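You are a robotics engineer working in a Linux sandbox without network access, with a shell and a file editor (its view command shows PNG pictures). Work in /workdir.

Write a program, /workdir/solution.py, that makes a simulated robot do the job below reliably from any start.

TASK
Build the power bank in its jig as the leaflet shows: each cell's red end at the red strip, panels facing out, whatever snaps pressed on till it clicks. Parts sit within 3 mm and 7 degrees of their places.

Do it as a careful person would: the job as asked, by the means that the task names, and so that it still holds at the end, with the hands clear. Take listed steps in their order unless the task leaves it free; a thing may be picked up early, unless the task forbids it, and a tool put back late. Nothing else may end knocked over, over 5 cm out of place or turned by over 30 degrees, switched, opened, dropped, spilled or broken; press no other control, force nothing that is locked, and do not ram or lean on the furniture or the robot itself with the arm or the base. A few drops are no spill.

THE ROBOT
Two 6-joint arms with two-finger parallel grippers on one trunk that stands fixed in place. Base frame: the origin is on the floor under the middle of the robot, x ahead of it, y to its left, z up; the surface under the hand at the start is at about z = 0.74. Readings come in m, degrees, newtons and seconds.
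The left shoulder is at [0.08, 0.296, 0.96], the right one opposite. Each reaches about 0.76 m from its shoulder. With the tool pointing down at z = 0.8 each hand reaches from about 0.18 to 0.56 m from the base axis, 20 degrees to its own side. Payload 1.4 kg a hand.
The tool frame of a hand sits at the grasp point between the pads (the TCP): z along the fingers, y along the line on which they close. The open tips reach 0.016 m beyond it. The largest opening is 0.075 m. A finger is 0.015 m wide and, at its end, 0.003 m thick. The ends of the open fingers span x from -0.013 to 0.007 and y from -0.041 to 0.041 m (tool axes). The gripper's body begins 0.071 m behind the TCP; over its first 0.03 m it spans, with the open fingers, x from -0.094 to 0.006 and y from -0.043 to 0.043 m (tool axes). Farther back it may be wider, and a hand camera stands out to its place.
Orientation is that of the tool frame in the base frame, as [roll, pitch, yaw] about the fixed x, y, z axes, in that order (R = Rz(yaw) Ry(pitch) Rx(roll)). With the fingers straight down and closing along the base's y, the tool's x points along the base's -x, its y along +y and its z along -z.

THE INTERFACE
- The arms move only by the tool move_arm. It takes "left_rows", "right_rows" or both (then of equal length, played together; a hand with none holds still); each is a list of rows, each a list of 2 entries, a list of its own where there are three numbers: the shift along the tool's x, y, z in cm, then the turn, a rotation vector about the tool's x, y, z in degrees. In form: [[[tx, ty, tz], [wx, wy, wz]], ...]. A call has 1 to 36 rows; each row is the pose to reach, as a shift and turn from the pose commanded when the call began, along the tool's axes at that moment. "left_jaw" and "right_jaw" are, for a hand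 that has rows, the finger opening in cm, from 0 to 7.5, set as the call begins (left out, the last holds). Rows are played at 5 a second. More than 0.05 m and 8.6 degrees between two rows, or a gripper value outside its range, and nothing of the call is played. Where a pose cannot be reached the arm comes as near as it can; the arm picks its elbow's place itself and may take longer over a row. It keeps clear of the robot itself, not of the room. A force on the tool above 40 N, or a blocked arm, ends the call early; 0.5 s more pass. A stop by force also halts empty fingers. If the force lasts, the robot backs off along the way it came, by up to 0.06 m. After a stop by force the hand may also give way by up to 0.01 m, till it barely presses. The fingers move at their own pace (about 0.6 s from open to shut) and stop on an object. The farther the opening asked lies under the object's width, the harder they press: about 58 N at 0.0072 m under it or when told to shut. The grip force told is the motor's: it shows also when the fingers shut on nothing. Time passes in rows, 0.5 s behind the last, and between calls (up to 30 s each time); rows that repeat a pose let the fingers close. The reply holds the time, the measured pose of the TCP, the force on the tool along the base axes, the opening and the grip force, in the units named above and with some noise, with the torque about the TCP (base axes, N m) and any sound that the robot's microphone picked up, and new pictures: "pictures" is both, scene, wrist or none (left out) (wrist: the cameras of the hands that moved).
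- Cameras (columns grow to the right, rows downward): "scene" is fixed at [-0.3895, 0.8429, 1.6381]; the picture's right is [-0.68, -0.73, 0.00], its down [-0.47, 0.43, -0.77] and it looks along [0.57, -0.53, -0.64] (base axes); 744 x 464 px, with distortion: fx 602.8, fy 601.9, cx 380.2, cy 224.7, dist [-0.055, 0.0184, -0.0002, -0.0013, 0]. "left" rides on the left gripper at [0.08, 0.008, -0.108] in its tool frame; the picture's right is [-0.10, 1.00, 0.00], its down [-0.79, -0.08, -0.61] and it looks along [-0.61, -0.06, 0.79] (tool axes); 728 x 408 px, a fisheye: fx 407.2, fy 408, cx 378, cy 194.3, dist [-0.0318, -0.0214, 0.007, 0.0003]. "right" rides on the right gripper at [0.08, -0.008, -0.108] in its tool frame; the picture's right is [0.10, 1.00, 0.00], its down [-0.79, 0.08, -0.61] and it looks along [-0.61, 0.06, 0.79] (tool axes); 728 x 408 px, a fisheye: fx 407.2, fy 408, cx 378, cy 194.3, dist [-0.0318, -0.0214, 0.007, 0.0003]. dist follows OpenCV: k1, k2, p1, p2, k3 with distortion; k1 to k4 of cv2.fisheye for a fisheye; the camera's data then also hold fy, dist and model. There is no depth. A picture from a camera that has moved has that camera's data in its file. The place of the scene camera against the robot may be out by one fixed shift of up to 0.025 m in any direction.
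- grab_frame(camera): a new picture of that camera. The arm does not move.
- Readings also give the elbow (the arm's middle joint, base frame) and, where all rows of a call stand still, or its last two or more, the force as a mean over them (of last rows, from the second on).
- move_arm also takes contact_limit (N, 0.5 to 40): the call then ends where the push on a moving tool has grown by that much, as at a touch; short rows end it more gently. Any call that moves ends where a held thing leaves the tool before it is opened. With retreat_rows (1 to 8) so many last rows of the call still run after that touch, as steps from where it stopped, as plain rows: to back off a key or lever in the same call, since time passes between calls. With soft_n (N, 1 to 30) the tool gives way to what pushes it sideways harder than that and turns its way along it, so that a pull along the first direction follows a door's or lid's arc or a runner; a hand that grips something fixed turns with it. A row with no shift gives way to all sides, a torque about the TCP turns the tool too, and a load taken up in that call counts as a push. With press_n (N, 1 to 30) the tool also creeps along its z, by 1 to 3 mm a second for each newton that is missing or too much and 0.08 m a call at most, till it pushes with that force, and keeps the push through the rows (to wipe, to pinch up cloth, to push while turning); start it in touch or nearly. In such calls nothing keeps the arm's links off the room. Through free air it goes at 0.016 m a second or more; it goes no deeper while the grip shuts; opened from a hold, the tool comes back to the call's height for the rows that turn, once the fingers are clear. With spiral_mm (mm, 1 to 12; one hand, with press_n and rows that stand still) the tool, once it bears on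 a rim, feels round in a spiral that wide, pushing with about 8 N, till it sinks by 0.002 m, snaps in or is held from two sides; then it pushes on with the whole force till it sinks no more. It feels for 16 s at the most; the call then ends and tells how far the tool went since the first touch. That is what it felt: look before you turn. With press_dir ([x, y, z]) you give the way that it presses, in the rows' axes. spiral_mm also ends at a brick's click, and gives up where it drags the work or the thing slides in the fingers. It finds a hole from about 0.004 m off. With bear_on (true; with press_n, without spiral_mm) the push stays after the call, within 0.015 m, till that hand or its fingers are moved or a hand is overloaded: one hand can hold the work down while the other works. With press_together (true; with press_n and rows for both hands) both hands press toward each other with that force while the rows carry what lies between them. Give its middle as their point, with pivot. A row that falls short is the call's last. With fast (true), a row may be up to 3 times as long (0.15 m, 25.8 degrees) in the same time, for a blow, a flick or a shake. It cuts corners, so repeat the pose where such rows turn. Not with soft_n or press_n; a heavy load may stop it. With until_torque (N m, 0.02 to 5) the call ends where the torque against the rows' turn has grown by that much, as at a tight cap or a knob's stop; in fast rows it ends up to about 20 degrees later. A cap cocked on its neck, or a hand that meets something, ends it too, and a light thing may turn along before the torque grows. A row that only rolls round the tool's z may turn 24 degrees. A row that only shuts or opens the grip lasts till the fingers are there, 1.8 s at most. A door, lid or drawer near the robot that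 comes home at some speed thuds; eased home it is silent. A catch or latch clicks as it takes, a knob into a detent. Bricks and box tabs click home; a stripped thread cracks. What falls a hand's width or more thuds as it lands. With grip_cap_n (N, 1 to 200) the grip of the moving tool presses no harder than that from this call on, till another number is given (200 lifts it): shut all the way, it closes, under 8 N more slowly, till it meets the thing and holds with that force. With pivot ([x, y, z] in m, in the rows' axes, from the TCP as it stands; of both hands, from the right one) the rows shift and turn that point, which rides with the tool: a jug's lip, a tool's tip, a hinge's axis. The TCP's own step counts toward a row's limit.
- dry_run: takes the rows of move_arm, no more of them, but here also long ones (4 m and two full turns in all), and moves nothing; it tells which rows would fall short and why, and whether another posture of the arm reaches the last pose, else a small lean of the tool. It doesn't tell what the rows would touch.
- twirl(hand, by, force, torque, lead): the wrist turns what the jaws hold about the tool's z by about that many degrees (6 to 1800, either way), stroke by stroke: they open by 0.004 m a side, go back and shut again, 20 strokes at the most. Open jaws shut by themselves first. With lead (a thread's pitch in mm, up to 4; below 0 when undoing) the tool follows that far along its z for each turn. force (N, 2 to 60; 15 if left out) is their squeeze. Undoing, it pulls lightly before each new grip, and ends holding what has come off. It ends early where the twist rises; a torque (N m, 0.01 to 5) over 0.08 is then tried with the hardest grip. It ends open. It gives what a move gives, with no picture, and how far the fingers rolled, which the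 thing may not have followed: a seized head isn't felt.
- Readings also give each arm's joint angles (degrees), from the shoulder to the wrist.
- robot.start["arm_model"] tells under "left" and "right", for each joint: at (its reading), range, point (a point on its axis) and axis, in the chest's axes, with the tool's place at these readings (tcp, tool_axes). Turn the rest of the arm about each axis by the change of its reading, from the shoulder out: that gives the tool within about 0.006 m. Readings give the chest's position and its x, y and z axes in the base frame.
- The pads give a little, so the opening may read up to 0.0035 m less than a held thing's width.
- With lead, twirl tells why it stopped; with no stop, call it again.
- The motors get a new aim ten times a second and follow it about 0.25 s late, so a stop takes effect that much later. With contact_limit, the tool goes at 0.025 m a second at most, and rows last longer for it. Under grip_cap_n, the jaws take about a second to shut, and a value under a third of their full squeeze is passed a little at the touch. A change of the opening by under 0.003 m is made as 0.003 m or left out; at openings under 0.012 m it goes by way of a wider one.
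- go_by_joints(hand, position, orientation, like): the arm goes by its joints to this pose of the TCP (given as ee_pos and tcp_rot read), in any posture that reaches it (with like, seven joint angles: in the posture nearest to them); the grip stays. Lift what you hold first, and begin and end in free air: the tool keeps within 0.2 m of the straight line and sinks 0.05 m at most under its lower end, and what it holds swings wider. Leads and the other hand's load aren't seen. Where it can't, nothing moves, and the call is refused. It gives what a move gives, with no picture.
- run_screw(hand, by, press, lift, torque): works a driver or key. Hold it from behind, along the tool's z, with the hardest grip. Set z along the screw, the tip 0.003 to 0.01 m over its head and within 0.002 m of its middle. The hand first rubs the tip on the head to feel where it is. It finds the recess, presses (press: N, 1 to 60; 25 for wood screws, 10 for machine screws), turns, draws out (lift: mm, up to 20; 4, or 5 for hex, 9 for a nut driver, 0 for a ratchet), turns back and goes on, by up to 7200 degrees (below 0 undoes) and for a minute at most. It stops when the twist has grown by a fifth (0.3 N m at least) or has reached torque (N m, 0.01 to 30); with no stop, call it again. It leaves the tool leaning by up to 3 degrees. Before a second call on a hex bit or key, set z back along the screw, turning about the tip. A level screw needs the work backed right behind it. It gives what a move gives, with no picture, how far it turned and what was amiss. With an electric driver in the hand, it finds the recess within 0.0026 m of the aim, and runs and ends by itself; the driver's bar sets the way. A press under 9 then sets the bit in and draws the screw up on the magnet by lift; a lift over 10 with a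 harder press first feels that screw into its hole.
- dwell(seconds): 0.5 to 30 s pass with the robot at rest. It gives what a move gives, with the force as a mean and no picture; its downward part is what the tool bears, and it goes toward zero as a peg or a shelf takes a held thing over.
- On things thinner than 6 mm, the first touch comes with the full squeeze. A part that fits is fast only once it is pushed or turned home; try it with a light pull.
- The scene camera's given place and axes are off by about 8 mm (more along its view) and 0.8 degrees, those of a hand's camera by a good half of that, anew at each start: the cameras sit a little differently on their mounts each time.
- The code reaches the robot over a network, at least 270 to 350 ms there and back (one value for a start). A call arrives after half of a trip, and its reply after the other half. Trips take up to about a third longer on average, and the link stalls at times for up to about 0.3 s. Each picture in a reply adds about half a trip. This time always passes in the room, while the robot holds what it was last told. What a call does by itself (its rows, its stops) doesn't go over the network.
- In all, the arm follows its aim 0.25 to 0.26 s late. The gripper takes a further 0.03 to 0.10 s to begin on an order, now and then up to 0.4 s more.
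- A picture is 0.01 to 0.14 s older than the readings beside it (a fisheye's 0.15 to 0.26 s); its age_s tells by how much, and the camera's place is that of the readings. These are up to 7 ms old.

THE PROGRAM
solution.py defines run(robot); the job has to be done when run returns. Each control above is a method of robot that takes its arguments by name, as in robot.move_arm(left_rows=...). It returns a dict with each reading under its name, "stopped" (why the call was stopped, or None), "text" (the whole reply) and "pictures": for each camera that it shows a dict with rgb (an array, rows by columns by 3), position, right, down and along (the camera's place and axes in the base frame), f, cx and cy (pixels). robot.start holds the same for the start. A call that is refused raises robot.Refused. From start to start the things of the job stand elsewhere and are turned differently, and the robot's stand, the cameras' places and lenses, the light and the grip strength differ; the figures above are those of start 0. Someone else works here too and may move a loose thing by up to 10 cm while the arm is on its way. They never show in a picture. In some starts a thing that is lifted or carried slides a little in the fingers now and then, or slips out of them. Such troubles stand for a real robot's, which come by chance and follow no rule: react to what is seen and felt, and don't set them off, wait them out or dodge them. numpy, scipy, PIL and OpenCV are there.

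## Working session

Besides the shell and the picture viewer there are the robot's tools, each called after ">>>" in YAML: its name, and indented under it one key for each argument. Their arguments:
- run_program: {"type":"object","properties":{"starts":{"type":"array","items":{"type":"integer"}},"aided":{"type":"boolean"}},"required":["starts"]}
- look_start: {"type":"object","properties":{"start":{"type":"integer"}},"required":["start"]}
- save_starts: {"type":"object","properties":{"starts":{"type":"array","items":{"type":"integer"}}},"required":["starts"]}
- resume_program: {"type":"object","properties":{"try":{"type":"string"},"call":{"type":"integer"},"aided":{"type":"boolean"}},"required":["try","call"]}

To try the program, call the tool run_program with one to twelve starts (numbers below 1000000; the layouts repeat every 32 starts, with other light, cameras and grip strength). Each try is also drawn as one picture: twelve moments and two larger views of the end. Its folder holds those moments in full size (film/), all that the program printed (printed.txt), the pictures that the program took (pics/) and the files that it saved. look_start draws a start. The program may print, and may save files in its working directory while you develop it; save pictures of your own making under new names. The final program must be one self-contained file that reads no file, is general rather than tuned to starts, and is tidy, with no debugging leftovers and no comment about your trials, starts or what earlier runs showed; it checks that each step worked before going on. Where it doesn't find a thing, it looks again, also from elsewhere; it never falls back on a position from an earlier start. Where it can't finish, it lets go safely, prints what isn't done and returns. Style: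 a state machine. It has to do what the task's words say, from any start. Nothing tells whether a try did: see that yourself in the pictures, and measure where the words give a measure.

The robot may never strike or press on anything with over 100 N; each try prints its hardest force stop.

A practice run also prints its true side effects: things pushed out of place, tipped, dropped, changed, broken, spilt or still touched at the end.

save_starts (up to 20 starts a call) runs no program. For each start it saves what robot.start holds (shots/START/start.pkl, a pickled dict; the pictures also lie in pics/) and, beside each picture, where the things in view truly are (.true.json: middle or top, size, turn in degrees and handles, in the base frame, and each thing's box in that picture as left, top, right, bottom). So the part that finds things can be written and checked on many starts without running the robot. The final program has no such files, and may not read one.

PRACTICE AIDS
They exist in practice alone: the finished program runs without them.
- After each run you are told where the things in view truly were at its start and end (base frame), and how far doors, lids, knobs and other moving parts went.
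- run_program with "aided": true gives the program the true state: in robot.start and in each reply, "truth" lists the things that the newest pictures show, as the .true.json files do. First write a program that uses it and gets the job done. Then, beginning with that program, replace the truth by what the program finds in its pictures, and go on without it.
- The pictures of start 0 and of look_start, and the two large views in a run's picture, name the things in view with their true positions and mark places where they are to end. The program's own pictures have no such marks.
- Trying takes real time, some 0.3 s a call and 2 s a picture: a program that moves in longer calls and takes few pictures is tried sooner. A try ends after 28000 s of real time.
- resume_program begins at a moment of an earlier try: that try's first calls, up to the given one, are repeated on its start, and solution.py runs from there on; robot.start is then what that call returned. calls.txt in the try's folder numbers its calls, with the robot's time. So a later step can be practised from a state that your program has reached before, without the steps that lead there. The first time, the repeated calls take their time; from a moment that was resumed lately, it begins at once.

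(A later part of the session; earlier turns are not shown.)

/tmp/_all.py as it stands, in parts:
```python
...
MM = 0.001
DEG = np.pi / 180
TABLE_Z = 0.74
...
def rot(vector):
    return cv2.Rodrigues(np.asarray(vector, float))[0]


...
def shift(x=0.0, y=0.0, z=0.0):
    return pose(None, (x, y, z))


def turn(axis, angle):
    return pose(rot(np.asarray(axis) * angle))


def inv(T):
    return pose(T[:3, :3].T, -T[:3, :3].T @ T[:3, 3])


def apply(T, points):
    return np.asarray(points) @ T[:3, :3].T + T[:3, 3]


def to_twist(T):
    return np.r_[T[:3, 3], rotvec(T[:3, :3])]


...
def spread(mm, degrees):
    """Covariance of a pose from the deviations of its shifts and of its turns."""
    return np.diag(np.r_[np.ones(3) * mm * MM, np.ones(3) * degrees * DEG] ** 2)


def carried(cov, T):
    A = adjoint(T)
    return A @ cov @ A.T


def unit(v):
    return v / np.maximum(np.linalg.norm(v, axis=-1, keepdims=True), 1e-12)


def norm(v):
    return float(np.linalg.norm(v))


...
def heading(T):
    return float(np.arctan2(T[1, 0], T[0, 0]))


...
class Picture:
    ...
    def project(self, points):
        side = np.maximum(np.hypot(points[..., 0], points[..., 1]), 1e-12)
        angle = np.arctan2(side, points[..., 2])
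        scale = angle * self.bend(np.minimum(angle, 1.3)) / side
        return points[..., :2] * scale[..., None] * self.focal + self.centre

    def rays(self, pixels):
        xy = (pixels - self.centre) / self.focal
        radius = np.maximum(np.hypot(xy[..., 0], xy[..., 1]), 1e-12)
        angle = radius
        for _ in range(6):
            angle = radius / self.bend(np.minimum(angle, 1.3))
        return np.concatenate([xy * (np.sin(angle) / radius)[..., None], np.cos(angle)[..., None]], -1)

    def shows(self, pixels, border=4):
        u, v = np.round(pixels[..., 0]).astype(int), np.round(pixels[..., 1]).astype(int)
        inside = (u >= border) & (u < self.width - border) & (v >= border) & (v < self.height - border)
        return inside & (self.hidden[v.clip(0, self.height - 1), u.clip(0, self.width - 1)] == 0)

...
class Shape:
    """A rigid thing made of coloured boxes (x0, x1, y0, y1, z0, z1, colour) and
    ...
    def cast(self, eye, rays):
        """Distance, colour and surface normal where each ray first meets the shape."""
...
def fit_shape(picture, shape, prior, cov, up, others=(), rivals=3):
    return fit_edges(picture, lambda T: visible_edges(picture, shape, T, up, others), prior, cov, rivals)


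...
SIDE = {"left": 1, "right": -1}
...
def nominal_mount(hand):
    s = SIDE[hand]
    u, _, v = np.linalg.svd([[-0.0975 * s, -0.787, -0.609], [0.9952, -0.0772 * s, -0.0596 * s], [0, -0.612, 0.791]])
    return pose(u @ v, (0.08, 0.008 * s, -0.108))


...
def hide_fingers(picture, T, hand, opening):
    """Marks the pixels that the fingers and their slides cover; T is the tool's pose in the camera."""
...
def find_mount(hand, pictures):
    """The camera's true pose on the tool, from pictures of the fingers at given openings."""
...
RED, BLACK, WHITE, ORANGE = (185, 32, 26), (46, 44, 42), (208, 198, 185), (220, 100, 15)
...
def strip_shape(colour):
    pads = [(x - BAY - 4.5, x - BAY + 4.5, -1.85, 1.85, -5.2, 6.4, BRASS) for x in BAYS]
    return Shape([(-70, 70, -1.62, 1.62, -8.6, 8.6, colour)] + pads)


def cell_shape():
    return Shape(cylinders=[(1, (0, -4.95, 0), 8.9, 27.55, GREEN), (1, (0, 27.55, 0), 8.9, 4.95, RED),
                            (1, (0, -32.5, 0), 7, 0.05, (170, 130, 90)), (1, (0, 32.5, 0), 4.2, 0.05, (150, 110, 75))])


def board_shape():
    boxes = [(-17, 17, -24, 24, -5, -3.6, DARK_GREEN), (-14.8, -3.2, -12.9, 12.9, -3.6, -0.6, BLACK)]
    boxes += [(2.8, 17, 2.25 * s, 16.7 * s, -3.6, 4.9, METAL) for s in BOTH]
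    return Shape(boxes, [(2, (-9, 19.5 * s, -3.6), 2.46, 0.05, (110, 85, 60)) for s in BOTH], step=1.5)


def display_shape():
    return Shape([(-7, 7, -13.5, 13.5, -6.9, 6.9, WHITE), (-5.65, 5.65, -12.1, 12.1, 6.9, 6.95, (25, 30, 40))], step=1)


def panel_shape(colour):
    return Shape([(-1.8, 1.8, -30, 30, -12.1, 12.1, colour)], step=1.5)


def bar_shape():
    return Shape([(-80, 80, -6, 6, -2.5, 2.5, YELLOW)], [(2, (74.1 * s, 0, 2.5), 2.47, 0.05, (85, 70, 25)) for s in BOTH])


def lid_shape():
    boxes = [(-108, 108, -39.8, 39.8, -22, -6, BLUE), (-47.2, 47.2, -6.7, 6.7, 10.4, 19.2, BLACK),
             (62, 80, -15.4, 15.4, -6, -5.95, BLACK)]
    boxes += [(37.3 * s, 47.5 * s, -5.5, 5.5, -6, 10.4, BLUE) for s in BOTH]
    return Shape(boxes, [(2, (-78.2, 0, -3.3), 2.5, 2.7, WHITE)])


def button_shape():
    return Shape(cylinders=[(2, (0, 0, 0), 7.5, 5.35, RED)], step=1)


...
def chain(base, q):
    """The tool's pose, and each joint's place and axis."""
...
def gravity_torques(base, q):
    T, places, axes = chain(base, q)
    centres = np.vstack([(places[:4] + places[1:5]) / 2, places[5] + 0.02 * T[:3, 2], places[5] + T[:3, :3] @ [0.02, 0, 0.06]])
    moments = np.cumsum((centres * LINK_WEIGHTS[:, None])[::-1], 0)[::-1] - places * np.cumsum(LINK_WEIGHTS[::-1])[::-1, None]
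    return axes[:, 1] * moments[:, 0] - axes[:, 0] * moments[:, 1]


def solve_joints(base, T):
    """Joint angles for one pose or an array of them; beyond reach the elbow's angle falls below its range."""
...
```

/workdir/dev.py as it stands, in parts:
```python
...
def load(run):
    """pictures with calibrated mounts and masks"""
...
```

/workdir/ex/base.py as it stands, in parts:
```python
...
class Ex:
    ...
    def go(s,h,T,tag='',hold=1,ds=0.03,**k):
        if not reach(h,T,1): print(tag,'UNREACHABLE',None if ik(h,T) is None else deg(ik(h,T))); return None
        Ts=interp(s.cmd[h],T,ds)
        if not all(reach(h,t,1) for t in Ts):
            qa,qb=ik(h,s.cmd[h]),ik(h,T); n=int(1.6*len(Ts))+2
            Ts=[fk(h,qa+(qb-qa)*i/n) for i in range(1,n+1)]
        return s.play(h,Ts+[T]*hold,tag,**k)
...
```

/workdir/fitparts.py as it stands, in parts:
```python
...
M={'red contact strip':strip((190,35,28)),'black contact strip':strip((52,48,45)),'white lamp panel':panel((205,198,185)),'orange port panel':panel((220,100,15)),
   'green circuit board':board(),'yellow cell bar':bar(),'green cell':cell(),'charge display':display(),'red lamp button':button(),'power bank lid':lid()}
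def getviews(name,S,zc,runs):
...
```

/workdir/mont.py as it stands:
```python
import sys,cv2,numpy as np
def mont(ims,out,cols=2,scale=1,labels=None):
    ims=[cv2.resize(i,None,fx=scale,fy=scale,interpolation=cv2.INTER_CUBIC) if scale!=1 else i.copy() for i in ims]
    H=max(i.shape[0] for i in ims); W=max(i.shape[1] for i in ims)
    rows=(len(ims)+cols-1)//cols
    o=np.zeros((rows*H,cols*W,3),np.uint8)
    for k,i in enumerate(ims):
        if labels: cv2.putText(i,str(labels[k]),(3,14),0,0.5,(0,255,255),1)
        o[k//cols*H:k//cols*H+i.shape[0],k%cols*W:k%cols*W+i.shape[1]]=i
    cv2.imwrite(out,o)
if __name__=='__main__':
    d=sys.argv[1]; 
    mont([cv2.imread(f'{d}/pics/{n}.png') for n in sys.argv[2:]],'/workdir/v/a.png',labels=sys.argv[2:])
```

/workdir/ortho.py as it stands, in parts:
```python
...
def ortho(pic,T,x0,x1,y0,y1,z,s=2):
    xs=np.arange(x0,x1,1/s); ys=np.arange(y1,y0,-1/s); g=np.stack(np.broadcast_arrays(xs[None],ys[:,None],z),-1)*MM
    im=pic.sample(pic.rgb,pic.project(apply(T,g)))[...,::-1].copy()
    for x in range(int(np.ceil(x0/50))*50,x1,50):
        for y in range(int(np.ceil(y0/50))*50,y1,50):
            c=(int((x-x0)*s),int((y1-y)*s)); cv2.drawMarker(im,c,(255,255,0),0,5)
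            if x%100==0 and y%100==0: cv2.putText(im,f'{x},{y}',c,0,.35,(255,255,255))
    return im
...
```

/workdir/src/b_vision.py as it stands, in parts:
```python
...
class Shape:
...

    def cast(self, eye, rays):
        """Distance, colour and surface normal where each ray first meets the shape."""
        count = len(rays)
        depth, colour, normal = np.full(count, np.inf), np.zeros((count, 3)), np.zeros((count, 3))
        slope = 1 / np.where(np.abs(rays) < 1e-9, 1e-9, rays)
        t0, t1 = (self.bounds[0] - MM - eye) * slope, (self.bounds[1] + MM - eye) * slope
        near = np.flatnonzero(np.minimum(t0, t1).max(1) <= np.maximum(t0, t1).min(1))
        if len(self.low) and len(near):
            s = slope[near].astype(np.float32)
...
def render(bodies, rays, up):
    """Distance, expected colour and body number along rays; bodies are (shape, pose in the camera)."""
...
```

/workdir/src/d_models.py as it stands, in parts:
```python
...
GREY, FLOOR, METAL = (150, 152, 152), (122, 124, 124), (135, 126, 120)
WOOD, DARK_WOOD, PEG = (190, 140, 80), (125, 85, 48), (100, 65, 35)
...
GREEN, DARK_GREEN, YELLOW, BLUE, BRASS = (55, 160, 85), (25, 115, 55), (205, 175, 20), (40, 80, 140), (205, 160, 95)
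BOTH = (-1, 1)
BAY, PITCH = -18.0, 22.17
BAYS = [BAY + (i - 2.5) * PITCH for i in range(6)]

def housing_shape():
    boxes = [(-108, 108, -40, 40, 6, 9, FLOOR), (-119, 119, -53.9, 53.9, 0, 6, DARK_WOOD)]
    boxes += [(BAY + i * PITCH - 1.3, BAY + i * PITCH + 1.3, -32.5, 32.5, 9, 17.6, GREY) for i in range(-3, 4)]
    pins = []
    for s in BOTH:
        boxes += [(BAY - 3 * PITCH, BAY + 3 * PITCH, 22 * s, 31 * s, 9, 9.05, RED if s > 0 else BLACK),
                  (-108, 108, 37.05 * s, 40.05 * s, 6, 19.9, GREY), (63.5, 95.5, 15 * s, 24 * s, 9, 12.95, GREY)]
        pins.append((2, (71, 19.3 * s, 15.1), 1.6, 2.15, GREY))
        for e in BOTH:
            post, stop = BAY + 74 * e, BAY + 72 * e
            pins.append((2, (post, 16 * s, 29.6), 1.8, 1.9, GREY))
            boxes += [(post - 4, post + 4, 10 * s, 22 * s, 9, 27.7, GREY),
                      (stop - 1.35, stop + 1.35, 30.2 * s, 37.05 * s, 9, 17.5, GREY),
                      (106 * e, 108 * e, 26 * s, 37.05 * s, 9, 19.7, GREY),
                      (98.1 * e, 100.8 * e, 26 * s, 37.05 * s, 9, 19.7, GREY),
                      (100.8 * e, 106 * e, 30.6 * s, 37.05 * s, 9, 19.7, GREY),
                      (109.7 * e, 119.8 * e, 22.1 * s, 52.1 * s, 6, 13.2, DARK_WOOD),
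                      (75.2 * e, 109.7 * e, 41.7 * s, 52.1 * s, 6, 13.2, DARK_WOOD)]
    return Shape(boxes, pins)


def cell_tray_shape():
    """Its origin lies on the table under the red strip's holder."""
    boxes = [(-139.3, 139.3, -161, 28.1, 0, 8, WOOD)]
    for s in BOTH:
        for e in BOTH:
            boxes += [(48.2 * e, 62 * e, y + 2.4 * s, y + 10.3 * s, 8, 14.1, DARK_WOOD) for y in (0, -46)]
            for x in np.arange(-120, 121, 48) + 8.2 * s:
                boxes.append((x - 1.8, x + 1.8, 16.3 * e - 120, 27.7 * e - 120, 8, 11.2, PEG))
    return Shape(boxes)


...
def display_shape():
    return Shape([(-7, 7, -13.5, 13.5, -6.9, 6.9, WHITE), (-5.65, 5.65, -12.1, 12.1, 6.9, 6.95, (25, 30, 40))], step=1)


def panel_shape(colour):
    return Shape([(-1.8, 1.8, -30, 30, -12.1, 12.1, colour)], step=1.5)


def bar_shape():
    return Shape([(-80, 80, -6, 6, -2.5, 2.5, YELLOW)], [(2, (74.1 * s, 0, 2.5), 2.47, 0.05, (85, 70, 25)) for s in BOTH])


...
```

```bash
cd /workdir && cat > src/f_arm.py <<'E'


class Arm:
    """One arm: its readings, the joint angles last commanded, and what has been learnt of its errors."""

    def __init__(self, hand, start):
        self.hand, self.side = hand, SIDE[hand]
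        self.base = np.array(start["chest position"]).round(3) + [0.06, 0.3 * self.side, 0]
        self.errors = np.r_[np.zeros(6), 0.07, 0.35, 0.7] * DEG
        self.mount = nominal_mount(hand)
        self.holding, self.grasp = None, None
        self.read(start)
        self.aim, self.jaw = self.q, self.opening

    def read(self, reply):
        R = Rotation.from_euler("xyz", reply[self.hand + "_tcp_rot"], degrees=True).as_matrix()
        self.q = solve_joints(self.base, pose(R, reply[self.hand + "_ee_pos"]))
        self.opening = reply[self.hand + "_width"]

    def flex(self, q, errors):
        """By how much the links truly lie off the motors' angles: fixed offsets and sag under their weight."""
        return errors[:6] + np.r_[0, errors[6:], 0, 0] * gravity_torques(self.base, q)

    def pose_at(self, q, errors=None):
        return chain(self.base, q + self.flex(q, self.errors if errors is None else errors))[0]

    def joints_for(self, T):
        q = solve_joints(self.base, T)
        return q - self.flex(q - self.flex(q, self.errors), self.errors)

    def leeway(self, T):
        """The joints' leeway at one pose or an array of them."""
        return leeway(solve_joints(self.base, T) - self.errors[:6] - np.r_[0, self.errors[6:] * [11, 4.6, 0], 0, 0])

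    @property
    def pose(self):
        return self.pose_at(self.q)

    def torques(self, q, force, point):
        """The joints' torques with which a point of the hand pushes with that force."""
        _, places, axes = chain(self.base, q)
        return np.cross(axes, point - places) @ force


class View(Picture):
    """A picture with the arm's state at the time."""

    def __init__(self, arm, data):
        super().__init__(data)
        self.arm, self.q, self.opening = arm, arm.q, arm.opening

    def mask_fingers(self):
        hide_fingers(self, inv(self.arm.mount), self.arm.hand, self.opening)
        return self

    @property
    def camera(self):
        return self.arm.pose_at(self.q) @ self.arm.mount

    def arm_doubt(self, T, mm=1.0, degrees=0.25):
        """What the arm's unknown errors add to the covariance of a pose T in the camera."""
        return carried(spread(mm, degrees), inv(self.arm.mount @ T))


class Survey:
    """A Kalman filter over both arms' errors and the places of the fixed things."""

    def __init__(self, arms):
        self.arms, self.fixtures = list(arms), []
        self.state = np.concatenate([arm.errors for arm in self.arms] + [[TABLE_Z]])
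        arm_spread = np.array([1.0, 1.2, 1.5, 2.0, 2.0, 2.0, 0.04, 0.15, 0.4]) * DEG
        self.cov = np.diag(np.r_[arm_spread, arm_spread, 0.7 * MM] ** 2)

    def add(self, fixture):
        self.fixtures.append(fixture)
        self.state = np.r_[self.state, fixture.pose[:2, 3], heading(fixture.pose)]
        self.cov = np.pad(self.cov, (0, 3))
        self.cov[-3:, -3:] = np.diag([0.05, 0.05, 10 * DEG]) ** 2

    def place(self, fixture, state):
        x, y, yaw = state[19 + 3 * self.fixtures.index(fixture):][:3]
        return pose(rot(Z * yaw), (x, y, state[18]))

    def expect(self, view, fixture):
        """The fixture's pose in the camera, and how that changes with the state."""
        def seen(state):
            errors = state[9 * self.arms.index(view.arm):][:9]
            return inv(view.arm.pose_at(view.q, errors) @ view.arm.mount) @ self.place(fixture, state)

        T = seen(self.state)
        return T, np.array([to_twist(inv(T) @ seen(self.state + 1e-5 * step)) for step in np.eye(len(self.state))]).T / 1e-5

    def prior(self, view, fixture):
        T, jacobian = self.expect(view, fixture)
        return T, jacobian @ self.cov @ jacobian.T + view.arm_doubt(T, 1.5, 0.4)

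    def learn(self, view, fixture, fit):
        noise = 6 * fit.cov + view.arm_doubt(fit.T, 0.7, 0.2)
        before = self.state
        for _ in range(3):
            T, jacobian = self.expect(view, fixture)
            gain = self.cov @ jacobian.T @ np.linalg.inv(jacobian @ self.cov @ jacobian.T + noise)
            self.state = before + gain @ (to_twist(inv(T) @ fit.T) + jacobian @ (self.state - before))
        self.cov = self.cov - gain @ jacobian @ self.cov
        self.cov = (self.cov + self.cov.T) / 2
        for number, arm in enumerate(self.arms):
            arm.errors = self.state[9 * number:][:9]
        for known in self.fixtures:
            known.pose = self.place(known, self.state)
E
cat >> dev.py <<'E'
def ovviews(run):
    """arms with calibrated mounts, and the overview views of a data run"""
    L=pickle.load(open(f'/workdir/runs/{run}/log.pkl','rb')); arms={h:Arm(h,L[0]) for h in SIDE}; views=[]; tr=[]
    for r in L:
        if 'left_ee_pos' in r:
            for a in arms.values(): a.read(r)
        tag=r.get('tag','start')
        for c,p in (r.get('pictures') or {}).items():
            if c in SIDE and (tag.startswith('ov') or tag in('start','jaw 7.5','jaw 4.5')): v=View(arms[c],p); v.tag=tag; views.append(v)
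        if tag.startswith('ov') or tag=='start':
            for t in r.get('truth') or []:
                if not any(o['name']==t['name'] and norm(np.array(o['centre'])-t['centre'])<.008 for o in tr): tr.append(t)
    for h,a in arms.items():
        a.mount,a.mscore=find_mount(h,[(v,v.opening) for v in views if v.arm is a and v.opening>0.04])
    return arms,[v.mask_fingers() for v in views if v.tag.startswith('ov')],tr
OV=[f'009_start{s}' for s in (1,2,6,9,13,16,17,20,24,30)]+['007_start0','007_start25']
E
cat > t.py <<'E'
from dev import *
ims=[]
for run in OV:
    arms,V,tr=ovviews(run); print(run,[(round(a.mscore,2),(to_twist(inv(nominal_mount(a.hand))@a.mount)*[1e3,1e3,1e3,57,57,57]).round(1).tolist()) for a in arms.values()])
    v=[v for v in V if v.tag=='ov2'][len(ims)%2]
    ims.append(v.rgb[::-1,::-1,::-1])
mont(ims,'v/a.png',4,0.55)
E
python t.py
```

```text
009_start1 [(np.float64(0.64), [4.1, 2.9, 0.6, 0.1, -0.1, 0.4]), (np.float64(0.65), [-3.5, 1.5, 5.4, 0.2, 0.7, -0.2])]
009_start2 [(np.float64(0.64), [-0.5, -0.7, -6.2, 0.0, -0.3, 0.4]), (np.float64(0.73), [2.2, -0.6, -1.1, 0.5, 0.6, -0.1])]
009_start6 [(np.float64(0.7), [2.6, 5.1, 7.4, 0.8, -0.3, -0.1]), (np.float64(0.67), [-3.0, -3.1, 1.5, 0.1, 0.2, -0.2])]
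009_start9 [(np.float64(0.68), [0.9, -6.8, -4.3, 0.2, -0.4, 0.1]), (np.float64(0.65), [1.9, -0.4, 0.5, -0.0, 0.6, -0.3])]
009_start13 [(np.float64(0.73), [-0.7, 0.8, -6.4, -0.2, 0.1, 0.3]), (np.float64(0.66), [5.0, 4.1, -5.9, 0.2, 0.3, 0.2])]
009_start16 [(np.float64(0.69), [1.6, -4.3, 1.9, -0.2, -0.4, -0.5]), (np.float64(0.67), [-0.5, -2.6, 1.4, 0.2, 0.5, -0.3])]
009_start17 [(np.float64(0.66), [-2.8, -0.3, -3.7, 0.4, 0.1, 0.2]), (np.float64(0.68), [-4.8, 5.1, 0.3, -0.1, 0.5, -0.2])]
009_start20 [(np.float64(0.69), [0.3, 1.1, 3.8, -0.3, -0.1, 0.2]), (np.float64(0.73), [2.8, 0.6, -0.7, -0.2, 0.3, -0.0])]
009_start24 [(np.float64(0.52), [-0.2, 2.7, -7.2, -0.1, -0.4, 0.5]), (np.float64(0.63), [-2.7, 2.7, 1.0, -0.4, 0.3, -0.3])]
009_start30 [(np.float64(0.63), [0.9, -3.3, 1.0, -0.2, -0.4, 0.2]), (np.float64(0.66), [-5.0, -0.3, -3.6, -0.1, 0.1, 0.5])]
007_start0 [(np.float64(0.68), [-2.9, -3.4, -3.4, 0.1, 0.1, -0.2]), (np.float64(0.72), [1.7, 2.3, -7.3, -0.7, 0.6, 0.3])]
007_start25 [(np.float64(0.67), [0.8, 0.4, 7.4, 0.1, -0.2, -0.1]), (np.float64(0.73), [2.8, 2.5, -10.2, 0.2, 0.6, 0.3])]
```

View /workdir/v/a.png

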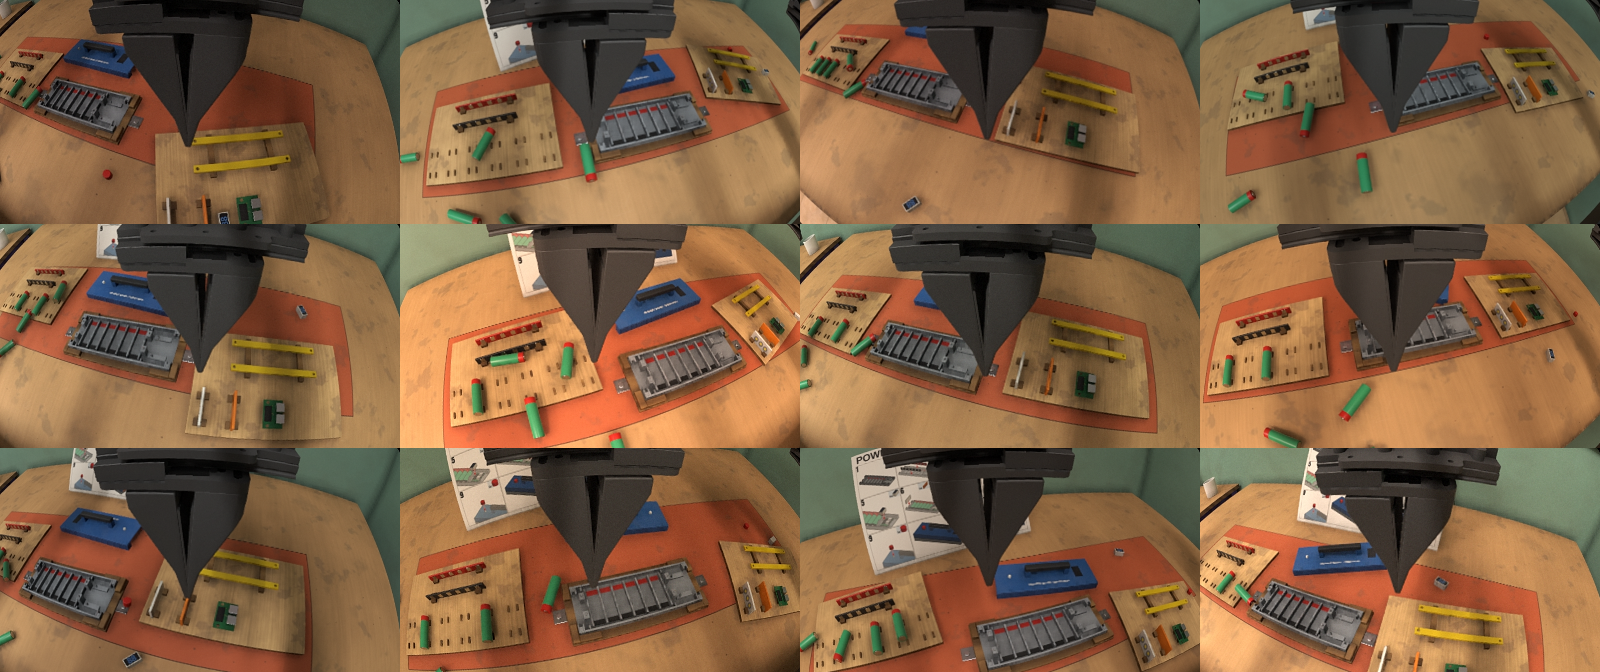

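```bash
cd /workdir && cat > t.py <<'E'
from dev import *
import collections
st=collections.defaultdict(list)
SH={'red contact strip':strip_shape(RED),'black contact strip':strip_shape(BLACK),'white lamp panel':panel_shape(WHITE),'orange port panel':panel_shape(ORANGE),'green circuit board':board_shape(),'yellow cell bar':bar_shape(),'green cell':cell_shape(),'charge display':display_shape(),'red lamp button':button_shape(),'power bank lid':lid_shape()}
for run in OV[:8]:
    arms,V,tr=ovviews(run)
    for v in V:
        f=np.log(v.rgb.astype(np.float32)+4); uv=np.stack([f[...,0]-f[...,1],f[...,1]-f[...,2],f.mean(2)],-1)
        w=uv[(v.hidden==0)&(uv[...,0]>.15)&(uv[...,0]<.55)&(uv[...,1]>.3)&(uv[...,1]<.8)]; ref=np.median(w,0); st['REF'].append(ref[None]); uv=uv-ref
        st['wood'].append(w[::500]-ref); st['mat'].append(uv[(v.hidden==0)&(uv[...,0]>.25)][::100])
        for t in tr:
            if t['tilt']>5: continue
            T=inv(v.camera)@pose(rot(Z*t['yaw']*DEG),t['centre'])
            if T[2,3]<0 or norm(T[:3,3])>.5 or not v.shows(v.project(T[:3,3]),30): continue
            S=SH[t['name']]; fit=fit_shape(v,S,T,v.arm_doubt(T,5,2.5),v.camera[2,:3],rivals=1)
            if fit.score<.5: continue
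            c=v.project(apply(fit.T,S.points)); lo=np.maximum(c.min(0),0).astype(int); hi=np.minimum(c.max(0),[727,407]).astype(int)
            g=np.stack(np.meshgrid(np.arange(lo[0],hi[0]),np.arange(lo[1],hi[1])),-1)
            d,col,n=S.cast(inv(fit.T)[:3,3],v.rays(g.reshape(-1,2).astype(float))@fit.T[:3,:3])
            for cc in np.unique(col,axis=0):
                m=((col==cc).all(1)&(d<9)).reshape(g.shape[:2]).astype(np.uint8); m=cv2.erode(m,np.ones((3,3)),borderValue=0)>0
                m&=v.hidden[g[...,1],g[...,0]]==0
                if m.sum()>10: x=uv[g[...,1],g[...,0]][m]; st[t['name'][:12]+str(cc.astype(int))].append(x[np.linspace(0,len(x)-1,30).astype(int)])
for k,l in sorted(st.items()):
    a=np.vstack(l); print(k.ljust(28),len(l),*[np.percentile(a[:,i],[3,50,97]).round(2) for i in range(3)])
E
python t.py
```

```text
Traceback (most recent call last):
  File "/workdir/t.py", line 15, in <module>
    S=SH[t['name']]; fit=fit_shape(v,S,T,v.arm_doubt(T,5,2.5),v.camera[2,:3],rivals=1)
      ~~^^^^^^^^^^^
KeyError: 'cell board'
```

```bash
cd /workdir && python - <<'E'
from dev import *
import collections
c=collections.Counter()
for run in OV:
    L=pickle.load(open(f'/workdir/runs/{run}/log.pkl','rb'))
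    for r in L:
        for t in r.get('truth') or []:
            c[t['name']]+=1
            if c[t['name']]==1 and t['name'].split()[0] not in('red','black','white','orange','green','yellow','charge'): print(run,t)
print(c)
E
sed -i "s/if t\['tilt'\]>5: continue/if t['name'] not in SH or t['tilt']>5: continue/" t.py; python t.py
```

```text
009_start1 {'name': 'power bank lid', 'centre': [0.615, 0.125, 0.762], 'size': [0.216, 0.08, 0.044], 'yaw': -94.0, 'tilt': 0, 'foot_top_z': [0.74, 0.783]}
009_start17 {'name': 'cell board', 'centre': [0.513, 0.3, 0.747], 'size': [0.28, 0.19, 0.015], 'yaw': -90.0, 'tilt': 0, 'foot_top_z': [0.74, 0.755]}
007_start0 {'name': 'kit board', 'centre': [0.347, -0.203, 0.748], 'size': [0.28, 0.19, 0.016], 'yaw': -101.0, 'tilt': 0, 'foot_top_z': [0.74, 0.756]}
007_start0 {'name': 'power bank shell', 'centre': [0.422, 0.09, 0.759], 'size': [0.216, 0.08, 0.026], 'yaw': -90.0, 'tilt': 0, 'foot_top_z': [0.746, 0.772]}
Counter({'green cell': 3048, 'yellow cell bar': 1016, 'black contact strip': 508, 'red contact strip': 508, 'white lamp panel': 508, 'orange port panel': 508, 'green circuit board': 508, 'power bank lid': 508, 'red lamp button': 507, 'charge display': 465, 'cell board': 29, 'kit board': 14, 'power bank shell': 1})
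REF                          80 [0.22 0.3  0.37] [0.38 0.42 0.49] [4.54 4.75 5.  ]
black contac[205 160  95]    11 [-0.16 -0.02  0.05] [-0.09  0.01  0.09] [-0.99 -0.32  0.1 ]
black contac[46 44 42]       11 [-0.2  -0.04  0.13] [-0.32 -0.14  0.25] [-1.82 -1.29  0.08]
charge displ[208 198 185]    14 [-0.22 -0.15 -0.02] [-0.32 -0.24  0.01] [-0.78 -0.13  0.31]
charge displ[25 30 40]       14 [-0.67 -0.48 -0.12] [-0.79 -0.66 -0.27] [-1.57 -0.67 -0.19]
green cell[ 55 160  85]      70 [-1.15 -1.06 -0.66] [-0.07  0.03  0.1 ] [-0.84 -0.36 -0.03]
green cell[150 110  75]      3 [-0.03  0.05  0.15] [-0.17 -0.05 -0.01] [-0.72 -0.44 -0.26]
green cell[170 130  90]      32 [-0.1   0.02  0.11] [-0.06  0.02  0.08] [-0.77 -0.37 -0.08]
green cell[185  32  26]      70 [0.5  1.03 1.22] [-0.32 -0.12  0.19] [-1.2  -0.7  -0.13]
green circui[ 25 115  55]    1 [-1.09 -0.97 -0.62] [-0.01  0.08  0.16] [-1.11 -0.98 -0.71]
green circui[110  85  60]    1 [-0.34 -0.15 -0.02] [-0.05  0.29  0.49] [-1.86 -1.7  -0.5 ]
green circui[135 126 120]    1 [-0.61 -0.25 -0.21] [-0.39 -0.35  0.09] [-0.99 -0.06 -0.01]
green circui[46 44 42]       1 [-0.7  -0.22 -0.13] [-0.43 -0.35 -0.06] [-1.75 -1.3  -1.14]
mat                          80 [0.28 0.41 0.64] [-0.13  0.01  0.3 ] [-1.1  -0.32 -0.06]
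orange port [220 100  15]    6 [0.14 0.39 0.55] [0.09 0.59 1.64] [-1.84 -1.17 -0.03]
power bank l[ 40  80 140]    15 [-0.79 -0.67 -0.07] [-0.89 -0.84 -0.67] [-1.22 -0.47 -0.15]
power bank l[208 198 185]    4 [-0.29 -0.25 -0.23] [-0.43 -0.37 -0.32] [-0.33  0.4   0.58]
power bank l[46 44 42]       15 [-0.43 -0.25 -0.1 ] [-0.67 -0.41 -0.32] [-1.55 -1.   -0.69]
red contact [185  32  26]    8 [0.01 1.02 1.26] [-0.26 -0.02  0.27] [-1.47 -1.1  -0.17]
red contact [205 160  95]    8 [-0.02  0.04  0.17] [-0.05  0.02  0.1 ] [-0.87 -0.43 -0.16]
red lamp but[185  32  26]    9 [0.63 1.05 1.3 ] [-0.33 -0.19  0.55] [-1.67 -0.61  0.05]
white lamp p[208 198 185]    4 [-0.24 -0.17 -0.01] [-0.34 -0.31 -0.01] [-0.61  0.08  0.61]
wood                         80 [-0.05 -0.    0.07] [-0.07  0.    0.06] [-0.74  0.    0.26]
yellow cell [205 175  20]    4 [-0.11 -0.09 -0.  ] [0.77 1.12 1.38] [-0.57 -0.1   0.04]
yellow cell [85 70 25]       1 [-0.02  0.07  0.25] [0.6  0.98 1.89] [-1.81 -1.01 -0.59]
```

```bash
cd /workdir && python - <<'E'
s=open('src/d_models.py').read()
a=s.index('def housing_shape'); b=s.index('def cell_tray_shape')
s=s[:a]+'''def jig_shape():
    boxes = [(-119, 119, -53.9, 53.9, 0, 6, DARK_WOOD)]
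    for s in BOTH:
        for e in BOTH:
            boxes += [(109.7 * e, 119.8 * e, 22.1 * s, 52.1 * s, 6, 13.2, DARK_WOOD),
                      (75.2 * e, 109.7 * e, 41.7 * s, 52.1 * s, 6, 13.2, DARK_WOOD)]
    return Shape(boxes)


def housing_shape():
    """Its origin lies on the table under its middle."""
    boxes, pins = [(-108, 108, -40, 40, 6, 9, FLOOR)], []
    boxes += [(BAY + i * PITCH - 1.3, BAY + i * PITCH + 1.3, -32.5, 32.5, 9, 17.6, GREY) for i in range(-3, 4)]
    for s in BOTH:
        boxes += [(BAY - 3 * PITCH, BAY + 3 * PITCH, 22 * s, 31 * s, 9, 9.05, RED if s > 0 else BLACK),
                  (-108, 108, 37.05 * s, 40.05 * s, 6, 19.9, GREY), (63.5, 95.5, 15 * s, 24 * s, 9, 12.95, GREY)]
        pins.append((2, (71, 19.3 * s, 15.1), 1.6, 2.15, GREY))
        for e in BOTH:
            post, stop = BAY + 74 * e, BAY + 72 * e
            pins.append((2, (post, 16 * s, 29.6), 1.8, 1.9, GREY))
            boxes += [(post - 4, post + 4, 10 * s, 22 * s, 9, 27.7, GREY),
                      (stop - 1.35, stop + 1.35, 30.2 * s, 37.05 * s, 9, 17.5, GREY),
                      (106 * e, 108 * e, 26 * s, 37.05 * s, 9, 19.7, GREY),
                      (98.1 * e, 100.8 * e, 26 * s, 37.05 * s, 9, 19.7, GREY),
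                      (100.8 * e, 106 * e, 30.6 * s, 37.05 * s, 9, 19.7, GREY)]
    return Shape(boxes, pins)


'''+s[b:]
open('src/d_models.py','w').write(s)
E
cat > t.py <<'E'
from fitparts import *
from ortho import ortho
ims=[]
for name,col in(('white lamp panel',WHITE),('orange port panel',ORANGE)):
    S=M[name][0](dict(t=1.8,h=24.2,c0=16.1,c1=27.9,cx0=2.7,cx1=10.5,ch=6.1))
    V=getviews(name,S,12.1,['007_start25','007_start0'])
    sg=-1 if 'white' in name else 1
    V.sort(key=lambda v:-sg*unit(inv(v[1])[:3,3])[0])
    for v in V[:2]:
        R=pose(np.array([[0,0,sg],[sg,0,0],[0,1,0.]]),(sg*1.8e-3,0,12.1e-3))
        ims.append(ortho(v[0],v[1]@R,-35,35,-15,15,0,6))
mont(ims,'v/a.png',2)
E
python t.py
```

```text
(no output)
```

View /workdir/v/a.png

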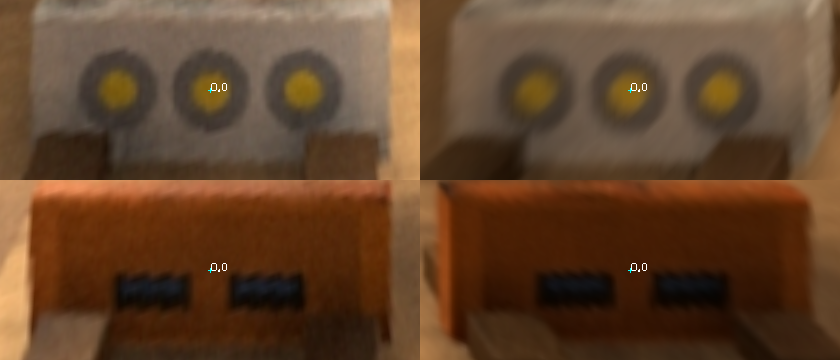

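```bash
cd /workdir && python - <<'E'
s=open('src/d_models.py').read()
a=s.index('def panel_shape'); b=s.index('def bar_shape')
s=s[:a]+'''def lamp_panel_shape():
    lamps = [(0, (-out, y, 0), radius, 0.05, colour) for y in (-15.2, 0, 15.2)
             for out, radius, colour in ((1.8, 6.4, (140, 135, 130)), (1.85, 3.1, YELLOW))]
    return Shape([(-1.8, 1.8, -30, 30, -12.1, 12.1, WHITE)], lamps, step=1.5)


def port_panel_shape():
    ports = [(1.8, 1.85, 3.4 * s, 15.6 * s, -6.3, -0.5, BLACK) for s in BOTH]
    return Shape([(-1.8, 1.8, -30, 30, -12.1, 12.1, ORANGE)] + ports, step=1.5)


'''+s[b:]
s=s.replace("(25, 30, 40))","SCREEN)").replace("BOTH = (-1, 1)","SCREEN, LAMP_RIM = (25, 30, 40), (140, 135, 130)\nBOTH = (-1, 1)").replace("6.4, (140, 135, 130))","6.4, LAMP_RIM)")
open('src/d_models.py','w').write(s)
s=open('src/b_vision.py').read()
s=s.replace('''    def cast(self, eye, rays):''','''    def distance(self, points):
        """A lower bound on each point's distance from the shape; negative inside it."""
        gap = np.full(points.shape[:-1], np.inf)
        for low, high in zip(self.low, self.high):
            gap = np.minimum(gap, np.maximum(low - points, points - high).max(-1))
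        for a, centre, radius, half, _ in self.cylinders:
            offset = points - centre
            gap = np.minimum(gap, np.maximum(np.linalg.norm(np.delete(offset, a, -1), axis=-1) - radius,
                                             np.abs(offset[..., a]) - half))
        return gap

    def cast(self, eye, rays):''')
open('src/b_vision.py','w').write(s)
E
cat > src/g_parts.py <<'E'


# ---------------------------------------------------------------- the parts, their seats and the ways to hold them

PAD_OUTLINE = np.array([(6.8, 16), (-5, 16), (-17, 2), (-26, -11)]) * MM
PITCHES = np.arange(-35, 36, 7)
HALF_TURN = turn(Z, np.pi)


class Grasps:
    """Poses of the tool in a part's frame, each with the width that it grips and a cost."""

    def __init__(self):
        self.poses, self.widths, self.costs = np.zeros((0, 4, 4)), np.zeros(0), np.zeros(0)

    def add(self, across, down, width, spots, pitches=PITCHES):
        """Grasps that close along `across` and come from above along `down`, leaning by each pitch.
        A spot (x, y, z, cost) is where the fingers' lowest corner reaches."""
        poses, costs = [], []
        for y in (across, -across):
            for pitch in pitches:
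                R = np.column_stack([np.cross(y, down), y, down]) @ rot(-Y * pitch * DEG)
                corners = PAD_OUTLINE[:, :1] * R[:, 0] + PAD_OUTLINE[:, 1:] * R[:, 2]
                pad = R @ [0, 0, 11 * MM]
                pad += down * ((corners @ down).max() - pad @ down)
                for *spot, cost in spots:
                    poses.append(pose(R, np.array(spot) * MM - pad))
                    costs.append(cost + (pitch / 30) ** 2)
        self.poses, self.costs = np.vstack([self.poses, poses]), np.r_[self.costs, costs]
        self.widths = np.r_[self.widths, np.full(len(poses), width * MM)]
        return self


class Kind:
    """What the parts of one kind have in common.

    hue: the colour to look for.  rests: the turns in which it may lie on the table.
    twins: the turns that leave it as it was.  entry: how far over its seat it meets the guides.
    drop: how far over its seat it may be let go.  presses: where to press on its top."""

    def __init__(self, name, shape, hue, grasps, seats, entry, drop, presses, rests=(np.eye(4),), twins=(np.eye(4),)):
        self.name, self.shape, self.hue, self.grasps = name, shape, hue, grasps
        self.seats = [shift(*np.array(seat) * MM) for seat in seats]
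        self.entry, self.drop, self.presses = entry * MM, drop * MM, np.array(presses) * MM
        self.rests, self.twins = list(rests), list(twins)

    def half_height(self, T):
        return -(self.shape.points @ T[2, :3]).min()


def quarter_turns(axis, quarters=(1, 2, 3)):
    return [np.eye(4)] + [turn(axis, q * np.pi / 2) for q in quarters]


def strip_kind(name, colour, hue, side):
    grasps = Grasps().add(Y, -Z, 3.3, [(x, 0, 0.6, (x / 45) ** 2) for x in np.arange(-55, 56, 11)])
    return Kind(name, strip_shape(colour), hue, grasps, [(BAY, 34.8 * side, 17.6)], 11, 3.5, [(-35, 0, 8.6), (35, 0, 8.6)],
                quarter_turns(X, [1]), [np.eye(4), HALF_TURN])


def panel_kind(name, shape, hue, end):
    grasps = Grasps().add(X, -Z, 3.6, [(0, y, 1.5, (y / 15) ** 2) for y in np.arange(-14, 15, 7)])
    return Kind(name, shape, hue, grasps, [(103.4 * end, 0, 21.1)], 10.8, 3, [(0, 0, 12.1)], quarter_turns(Y, [1, 3]))


def cell_kind():
    grasps = Grasps().add(X, -Z, 18, [(0, y, -4, (y / 20) ** 2) for y in np.arange(-18, 19, 6)])
    return Kind("cell", cell_shape(), "green", grasps, [(x, 0, 18) for x in BAYS], 17.3, 4.5, [(0, 0, 9)])


def board_kind():
    grasps = Grasps().add(Y, -Z, 48, [(x, 0, -7.7, (x / 10) ** 2) for x in (-6, -3, 0, 3, 6)])
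    grasps.add(X, -Z, 34, [(0, y, -7.7, 2 + (y / 10) ** 2) for y in (-8, 0, 8)])
    return Kind("circuit board", board_shape(), "green", grasps, [(80, 0, 18)], 4.4, 1, [(-9, 0, -0.6)], quarter_turns(Y, [2]))


def display_kind():
    grasps = Grasps()
    for down, cost in ((-Z, 0), (X, 0.3), (-X, 0.3), (Z, 0.3)):
        grasps.add(Y, down, 27, [(*(3 * down), cost)])
        grasps.add(np.cross(Y, down), down, 14, [(*(3 * down + y * Y), cost + 0.3 + (y / 8) ** 2) for y in (-5, 0, 5)])
    return Kind("display", display_shape(), "pale", grasps, [(71, 0, 24.5)], 3, 1, [(0, 0, 7)],
                quarter_turns(Y), [np.eye(4), HALF_TURN])


def bar_kind():
    grasps = Grasps().add(Y, -Z, 12, [(x, 0, -2.8, (x / 40) ** 2) for x in np.arange(-60, 61, 10)])
    return Kind("bar", bar_shape(), "yellow", grasps, [(BAY, 16 * s, 30.2) for s in BOTH], 3.8, 1.5,
                [(-66, 0, 2.5), (66, 0, 2.5)], twins=[np.eye(4), HALF_TURN])


def lid_kind():
    grasps = Grasps().add(Y, -Z, 13.4, [(x, 0, 4, (x / 22) ** 2) for x in np.arange(-30, 31, 10)])
    return Kind("lid", lid_shape(), "blue", grasps, [(0, 0, 42)], 13.5, 2, [(0, 0, 20)])


def button_kind():
    grasps = Grasps().add(Y, -Z, 15, [(0, 0, -2.5, 0)]).add(Y, Z, 15, [(0, 0, 2.5, 0.3)]).add(Y, X, 15, [(3.5, 0, 0, 0.3)])
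    return Kind("button", button_shape(), "red", grasps, [(-78.2, 0, 42)], 6, 1, [(0, 0, 5.4)],
                quarter_turns(Y, [1, 2]), [turn(Z, angle * DEG) for angle in range(0, 360, 15)])


class Body:
    """A thing in the room; a part also has its kind and, once built in, its seat."""

    def __init__(self, shape, T, kind=None):
        self.shape, self.pose, self.kind, self.seat = shape, T, kind, None
E
cat > src/h_find.py <<'E'


# ---------------------------------------------------------------- finding things by their colour

HUES = ["other", "green", "blue", "red", "yellow", "orange", "pale", "black"]
HUE_OF = {GREEN: "green", DARK_GREEN: "green", BLUE: "blue", RED: "red", YELLOW: "yellow", ORANGE: "orange",
          WHITE: "pale", GREY: "pale", FLOOR: "pale", METAL: "pale", LAMP_RIM: "pale", BLACK: "black", SCREEN: "black"}
WORK_AREA = np.array([(0.13, -0.68), (0.86, 0.76)])


def chroma(rgb):
    logs = np.log(rgb.astype(np.float32) + 4)
    return np.stack([logs[..., 0] - logs[..., 1], logs[..., 1] - logs[..., 2], logs.mean(-1)], -1)


def wood_colour(views):
    """The table's colour as this camera shows it: the white balance for all its pictures."""
    values = np.vstack([chroma(view.rgb[::4, ::4])[view.hidden[::4, ::4] == 0] for view in views])
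    return np.median(values[(abs(values[:, 0] - 0.33) < 0.22) & (abs(values[:, 1] - 0.52) < 0.28)], 0)


def hue_map(view):
    if view.hues is None:
        u, v, light = np.moveaxis(chroma(cv2.GaussianBlur(view.rgb, (0, 0), 0.7)) - view.arm.wood, -1, 0)
        tests = [(u < -0.55) & (v > -0.17), (u < -0.35) & (v < -0.6) & (light > -1.3), u > 0.72, (v > 0.55) & (u < 0.08),
                 (v > 0.35) & (u > 0.22), (u < -0.09) & (v < -0.16) & (light > -0.9), (light < -0.9) & (u < 0.08) & (v < 0.05)]
        view.hues = np.select(tests, range(1, len(HUES))).astype(np.uint8)
    return view.hues


def hues_of(colours):
    hues = np.zeros(len(colours), np.uint8)
    for colour, hue in HUE_OF.items():
        hues[(colours == colour).all(1)] = HUES.index(hue)
    return hues


def hues_at(view, pixels):
    u, v = np.round(pixels[..., 0]).astype(int), np.round(pixels[..., 1]).astype(int)
    return hue_map(view)[v.clip(0, view.height - 1), u.clip(0, view.width - 1)]


def on_level(view, pixels, height):
    camera = view.camera
    rays = view.rays(pixels.astype(float)) @ camera[:3, :3].T
    return camera[:3, 3] + rays * ((height - camera[2, 3]) / np.minimum(rays[:, 2], -0.05))[:, None]


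def hull_mask(view, shape, T, margin):
    """The pixels within a margin of the outline of a shape at the pose T in the camera."""
    mask = np.zeros_like(view.hidden)
    seen = apply(T, shape.points)
    pixels = view.project(seen[seen[:, 2] > 0.02])
    if len(pixels):
        cv2.fillConvexPoly(mask, cv2.convexHull(np.round(pixels).astype(np.int32)), 1)
        mask = cv2.dilate(mask, np.ones((2 * int(margin * view.focal[0] / norm(T[:3, 3]) + 1) + 1,) * 2, np.uint8))
    return mask > 0


def stains(view, hue, taken, height, least):
    """Table points of each patch of that hue that is not taken and covers at least so many square metres."""
    mask = (hue_map(view) == HUES.index(hue)) & (view.hidden == 0) & ~taken
    _, labels, stats, _ = cv2.connectedComponentsWithStats(cv2.dilate(mask.astype(np.uint8), np.ones((5, 5), np.uint8)))
    for label in np.flatnonzero(stats[1:, cv2.CC_STAT_AREA] > 70) + 1:
        points = on_level(view, np.argwhere(mask & (labels == label))[:, ::-1], height)
        middle = np.median(points, 0)
        range_ = norm(middle - view.camera[:3, 3])
        inside = (middle[:2] > WORK_AREA[0]).all() and (middle[:2] < WORK_AREA[1]).all()
        if inside and range_ < 0.62 and len(points) * (range_ / view.focal[0]) ** 2 > least:
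            yield points


def stencil(shape, rest):
    """Points on the top of a resting shape with their hues, and points round it."""
    corners = apply(rest, shape.points)
    low, high = corners.min(0), corners.max(0)
    draws = np.random.default_rng(0).uniform(low, high, (300, 3))
    eye, turned = 10 * Z, inv(rest)
    rays = unit(draws * [1, 1, 0] - eye)
    depth, colour, _ = shape.cast(apply(turned, eye), rays @ rest[:3, :3])
    hues = hues_of(colour)
    chosen = np.flatnonzero(np.isfinite(depth) & (hues > 0))[:60]
    tops = eye + rays[chosen] * (depth[chosen, None] + min(3 * MM, (high - low).min() / 2))
    around = unit(np.random.default_rng(1).normal(size=(30, 2)))
    around = around / np.abs(around).max(1, keepdims=True) * (high[:2] + 7 * MM)
    return tops, hues[chosen], np.c_[around, np.zeros(30)]


def best_placing(view, shape, hue, rest, height, points, taken):
    """The place and turn in which a resting shape best covers a patch of colour."""
    tops, hues, around = stencil(shape, rest)
    probes = np.vstack([tops, around])
    rng, to_camera = np.random.default_rng(0), inv(view.camera)
    main = np.linalg.eigh(np.cov(points[:, :2].T))[1][:, 1]
    yaws = np.r_[rng.uniform(0, 2 * np.pi, 600), np.arctan2(main[1], main[0]) + rng.integers(0, 4, 300) * np.pi / 2]
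    anchors = tops[rng.integers(0, len(tops), len(yaws))]
    turned = (anchors[:, 0] + 1j * anchors[:, 1]) * np.exp(1j * yaws)
    trials = np.c_[points[rng.integers(0, len(points), len(yaws)), :2] - np.c_[turned.real, turned.imag], yaws]
    for step in (6, 4, 2.5, 1.5, 1):
        flat = (probes[:, 0] + 1j * probes[:, 1]) * np.exp(1j * trials[:, 2:]) + trials[:, :1] + 1j * trials[:, 1:2]
        pixels = view.project(apply(to_camera, np.stack(np.broadcast_arrays(flat.real, flat.imag, probes[:, 2] + height), -1)))
        found, shown = hues_at(view, pixels), view.shows(pixels)
        u, v = np.round(pixels).astype(int).transpose(2, 0, 1)
        shown &= ~taken[v.clip(0, view.height - 1), u.clip(0, view.width - 1)]
        n = len(tops)
        votes = (np.where(found[:, :n] == hues, 1, -0.5) * shown[:, :n]).mean(1)
        votes -= 0.5 * ((found[:, n:] == HUES.index(hue)) & shown[:, n:]).mean(1)
        best = trials[np.argsort(-votes)[:30]]
        sizes = step * MM * np.array([1, 1, 1 / np.abs(tops[:, :2]).max()])
        trials = np.vstack([best, np.repeat(best, 10, 0) + rng.normal(size=(300, 3)) * sizes])
    return pose(rot(Z * best[0, 2]), (*best[0, :2], height)) @ rest


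def likeness(view, shape, T, others=()):
    """How well the picture's colours agree with a shape at the pose T in the camera, and how much of it shows."""
    corners = view.project(apply(T, shape.points))
    pixels = np.random.default_rng(0).uniform(corners.min(0), corners.max(0), (1500, 2))
    rays = view.rays(pixels)
    depth, colour, _ = shape.cast(inv(T)[:3, 3], rays @ T[:3, :3])
    hues = hues_of(colour)
    own = np.isfinite(depth) & (hues > 0)
    shown = own & view.shows(pixels) & (render(others, rays, Z)[0] > depth - MM)
    if shown.sum() < 5:
        return 0.0, 0.0
    return float((hues_at(view, pixels[shown]) == hues[shown]).mean()), shown.sum() / own.sum()
E
python - <<'E'
s=open('/workdir/src/f_arm.py').read()
s=s.replace("self.mount = nominal_mount(hand)\n","self.mount, self.wood = nominal_mount(hand), None\n").replace("self.arm, self.q, self.opening = arm, arm.q, arm.opening\n","self.arm, self.q, self.opening, self.hues = arm, arm.q, arm.opening, None\n")
open('/workdir/src/f_arm.py','w').write(s)
s=open('/workdir/dev.py').read()
s=s.replace("    return arms,[v.mask_fingers() for v in views if v.tag.startswith('ov')],tr","    V=[v.mask_fingers() for v in views if v.tag.startswith('ov')]\n    for a in arms.values(): a.wood=wood_colour([v for v in V if v.arm is a])\n    return arms,V,tr")
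s+='''
PAL=np.array([(90,70,50),(0,255,0),(0,80,255),(255,0,0),(255,255,0),(255,140,0),(255,255,255),(0,0,0)],np.uint8)
def huepic(v):
    im=PAL[hue_map(v)]; im[v.hidden>0]=(80,80,110); return im[::-1,::-1,::-1]
'''
open('/workdir/dev.py','w').write(s)
E
cat > t.py <<'E'
from dev import *
ims=[]
for run,k in zip([OV[0],OV[3],OV[5],OV[9]],[5,6,4,7]):
    arms,V,tr=ovviews(run); ims.append(huepic(V[k]))
mont(ims,'v/a.png',2,1)
E
python t.py
```

```text
(no output)
```

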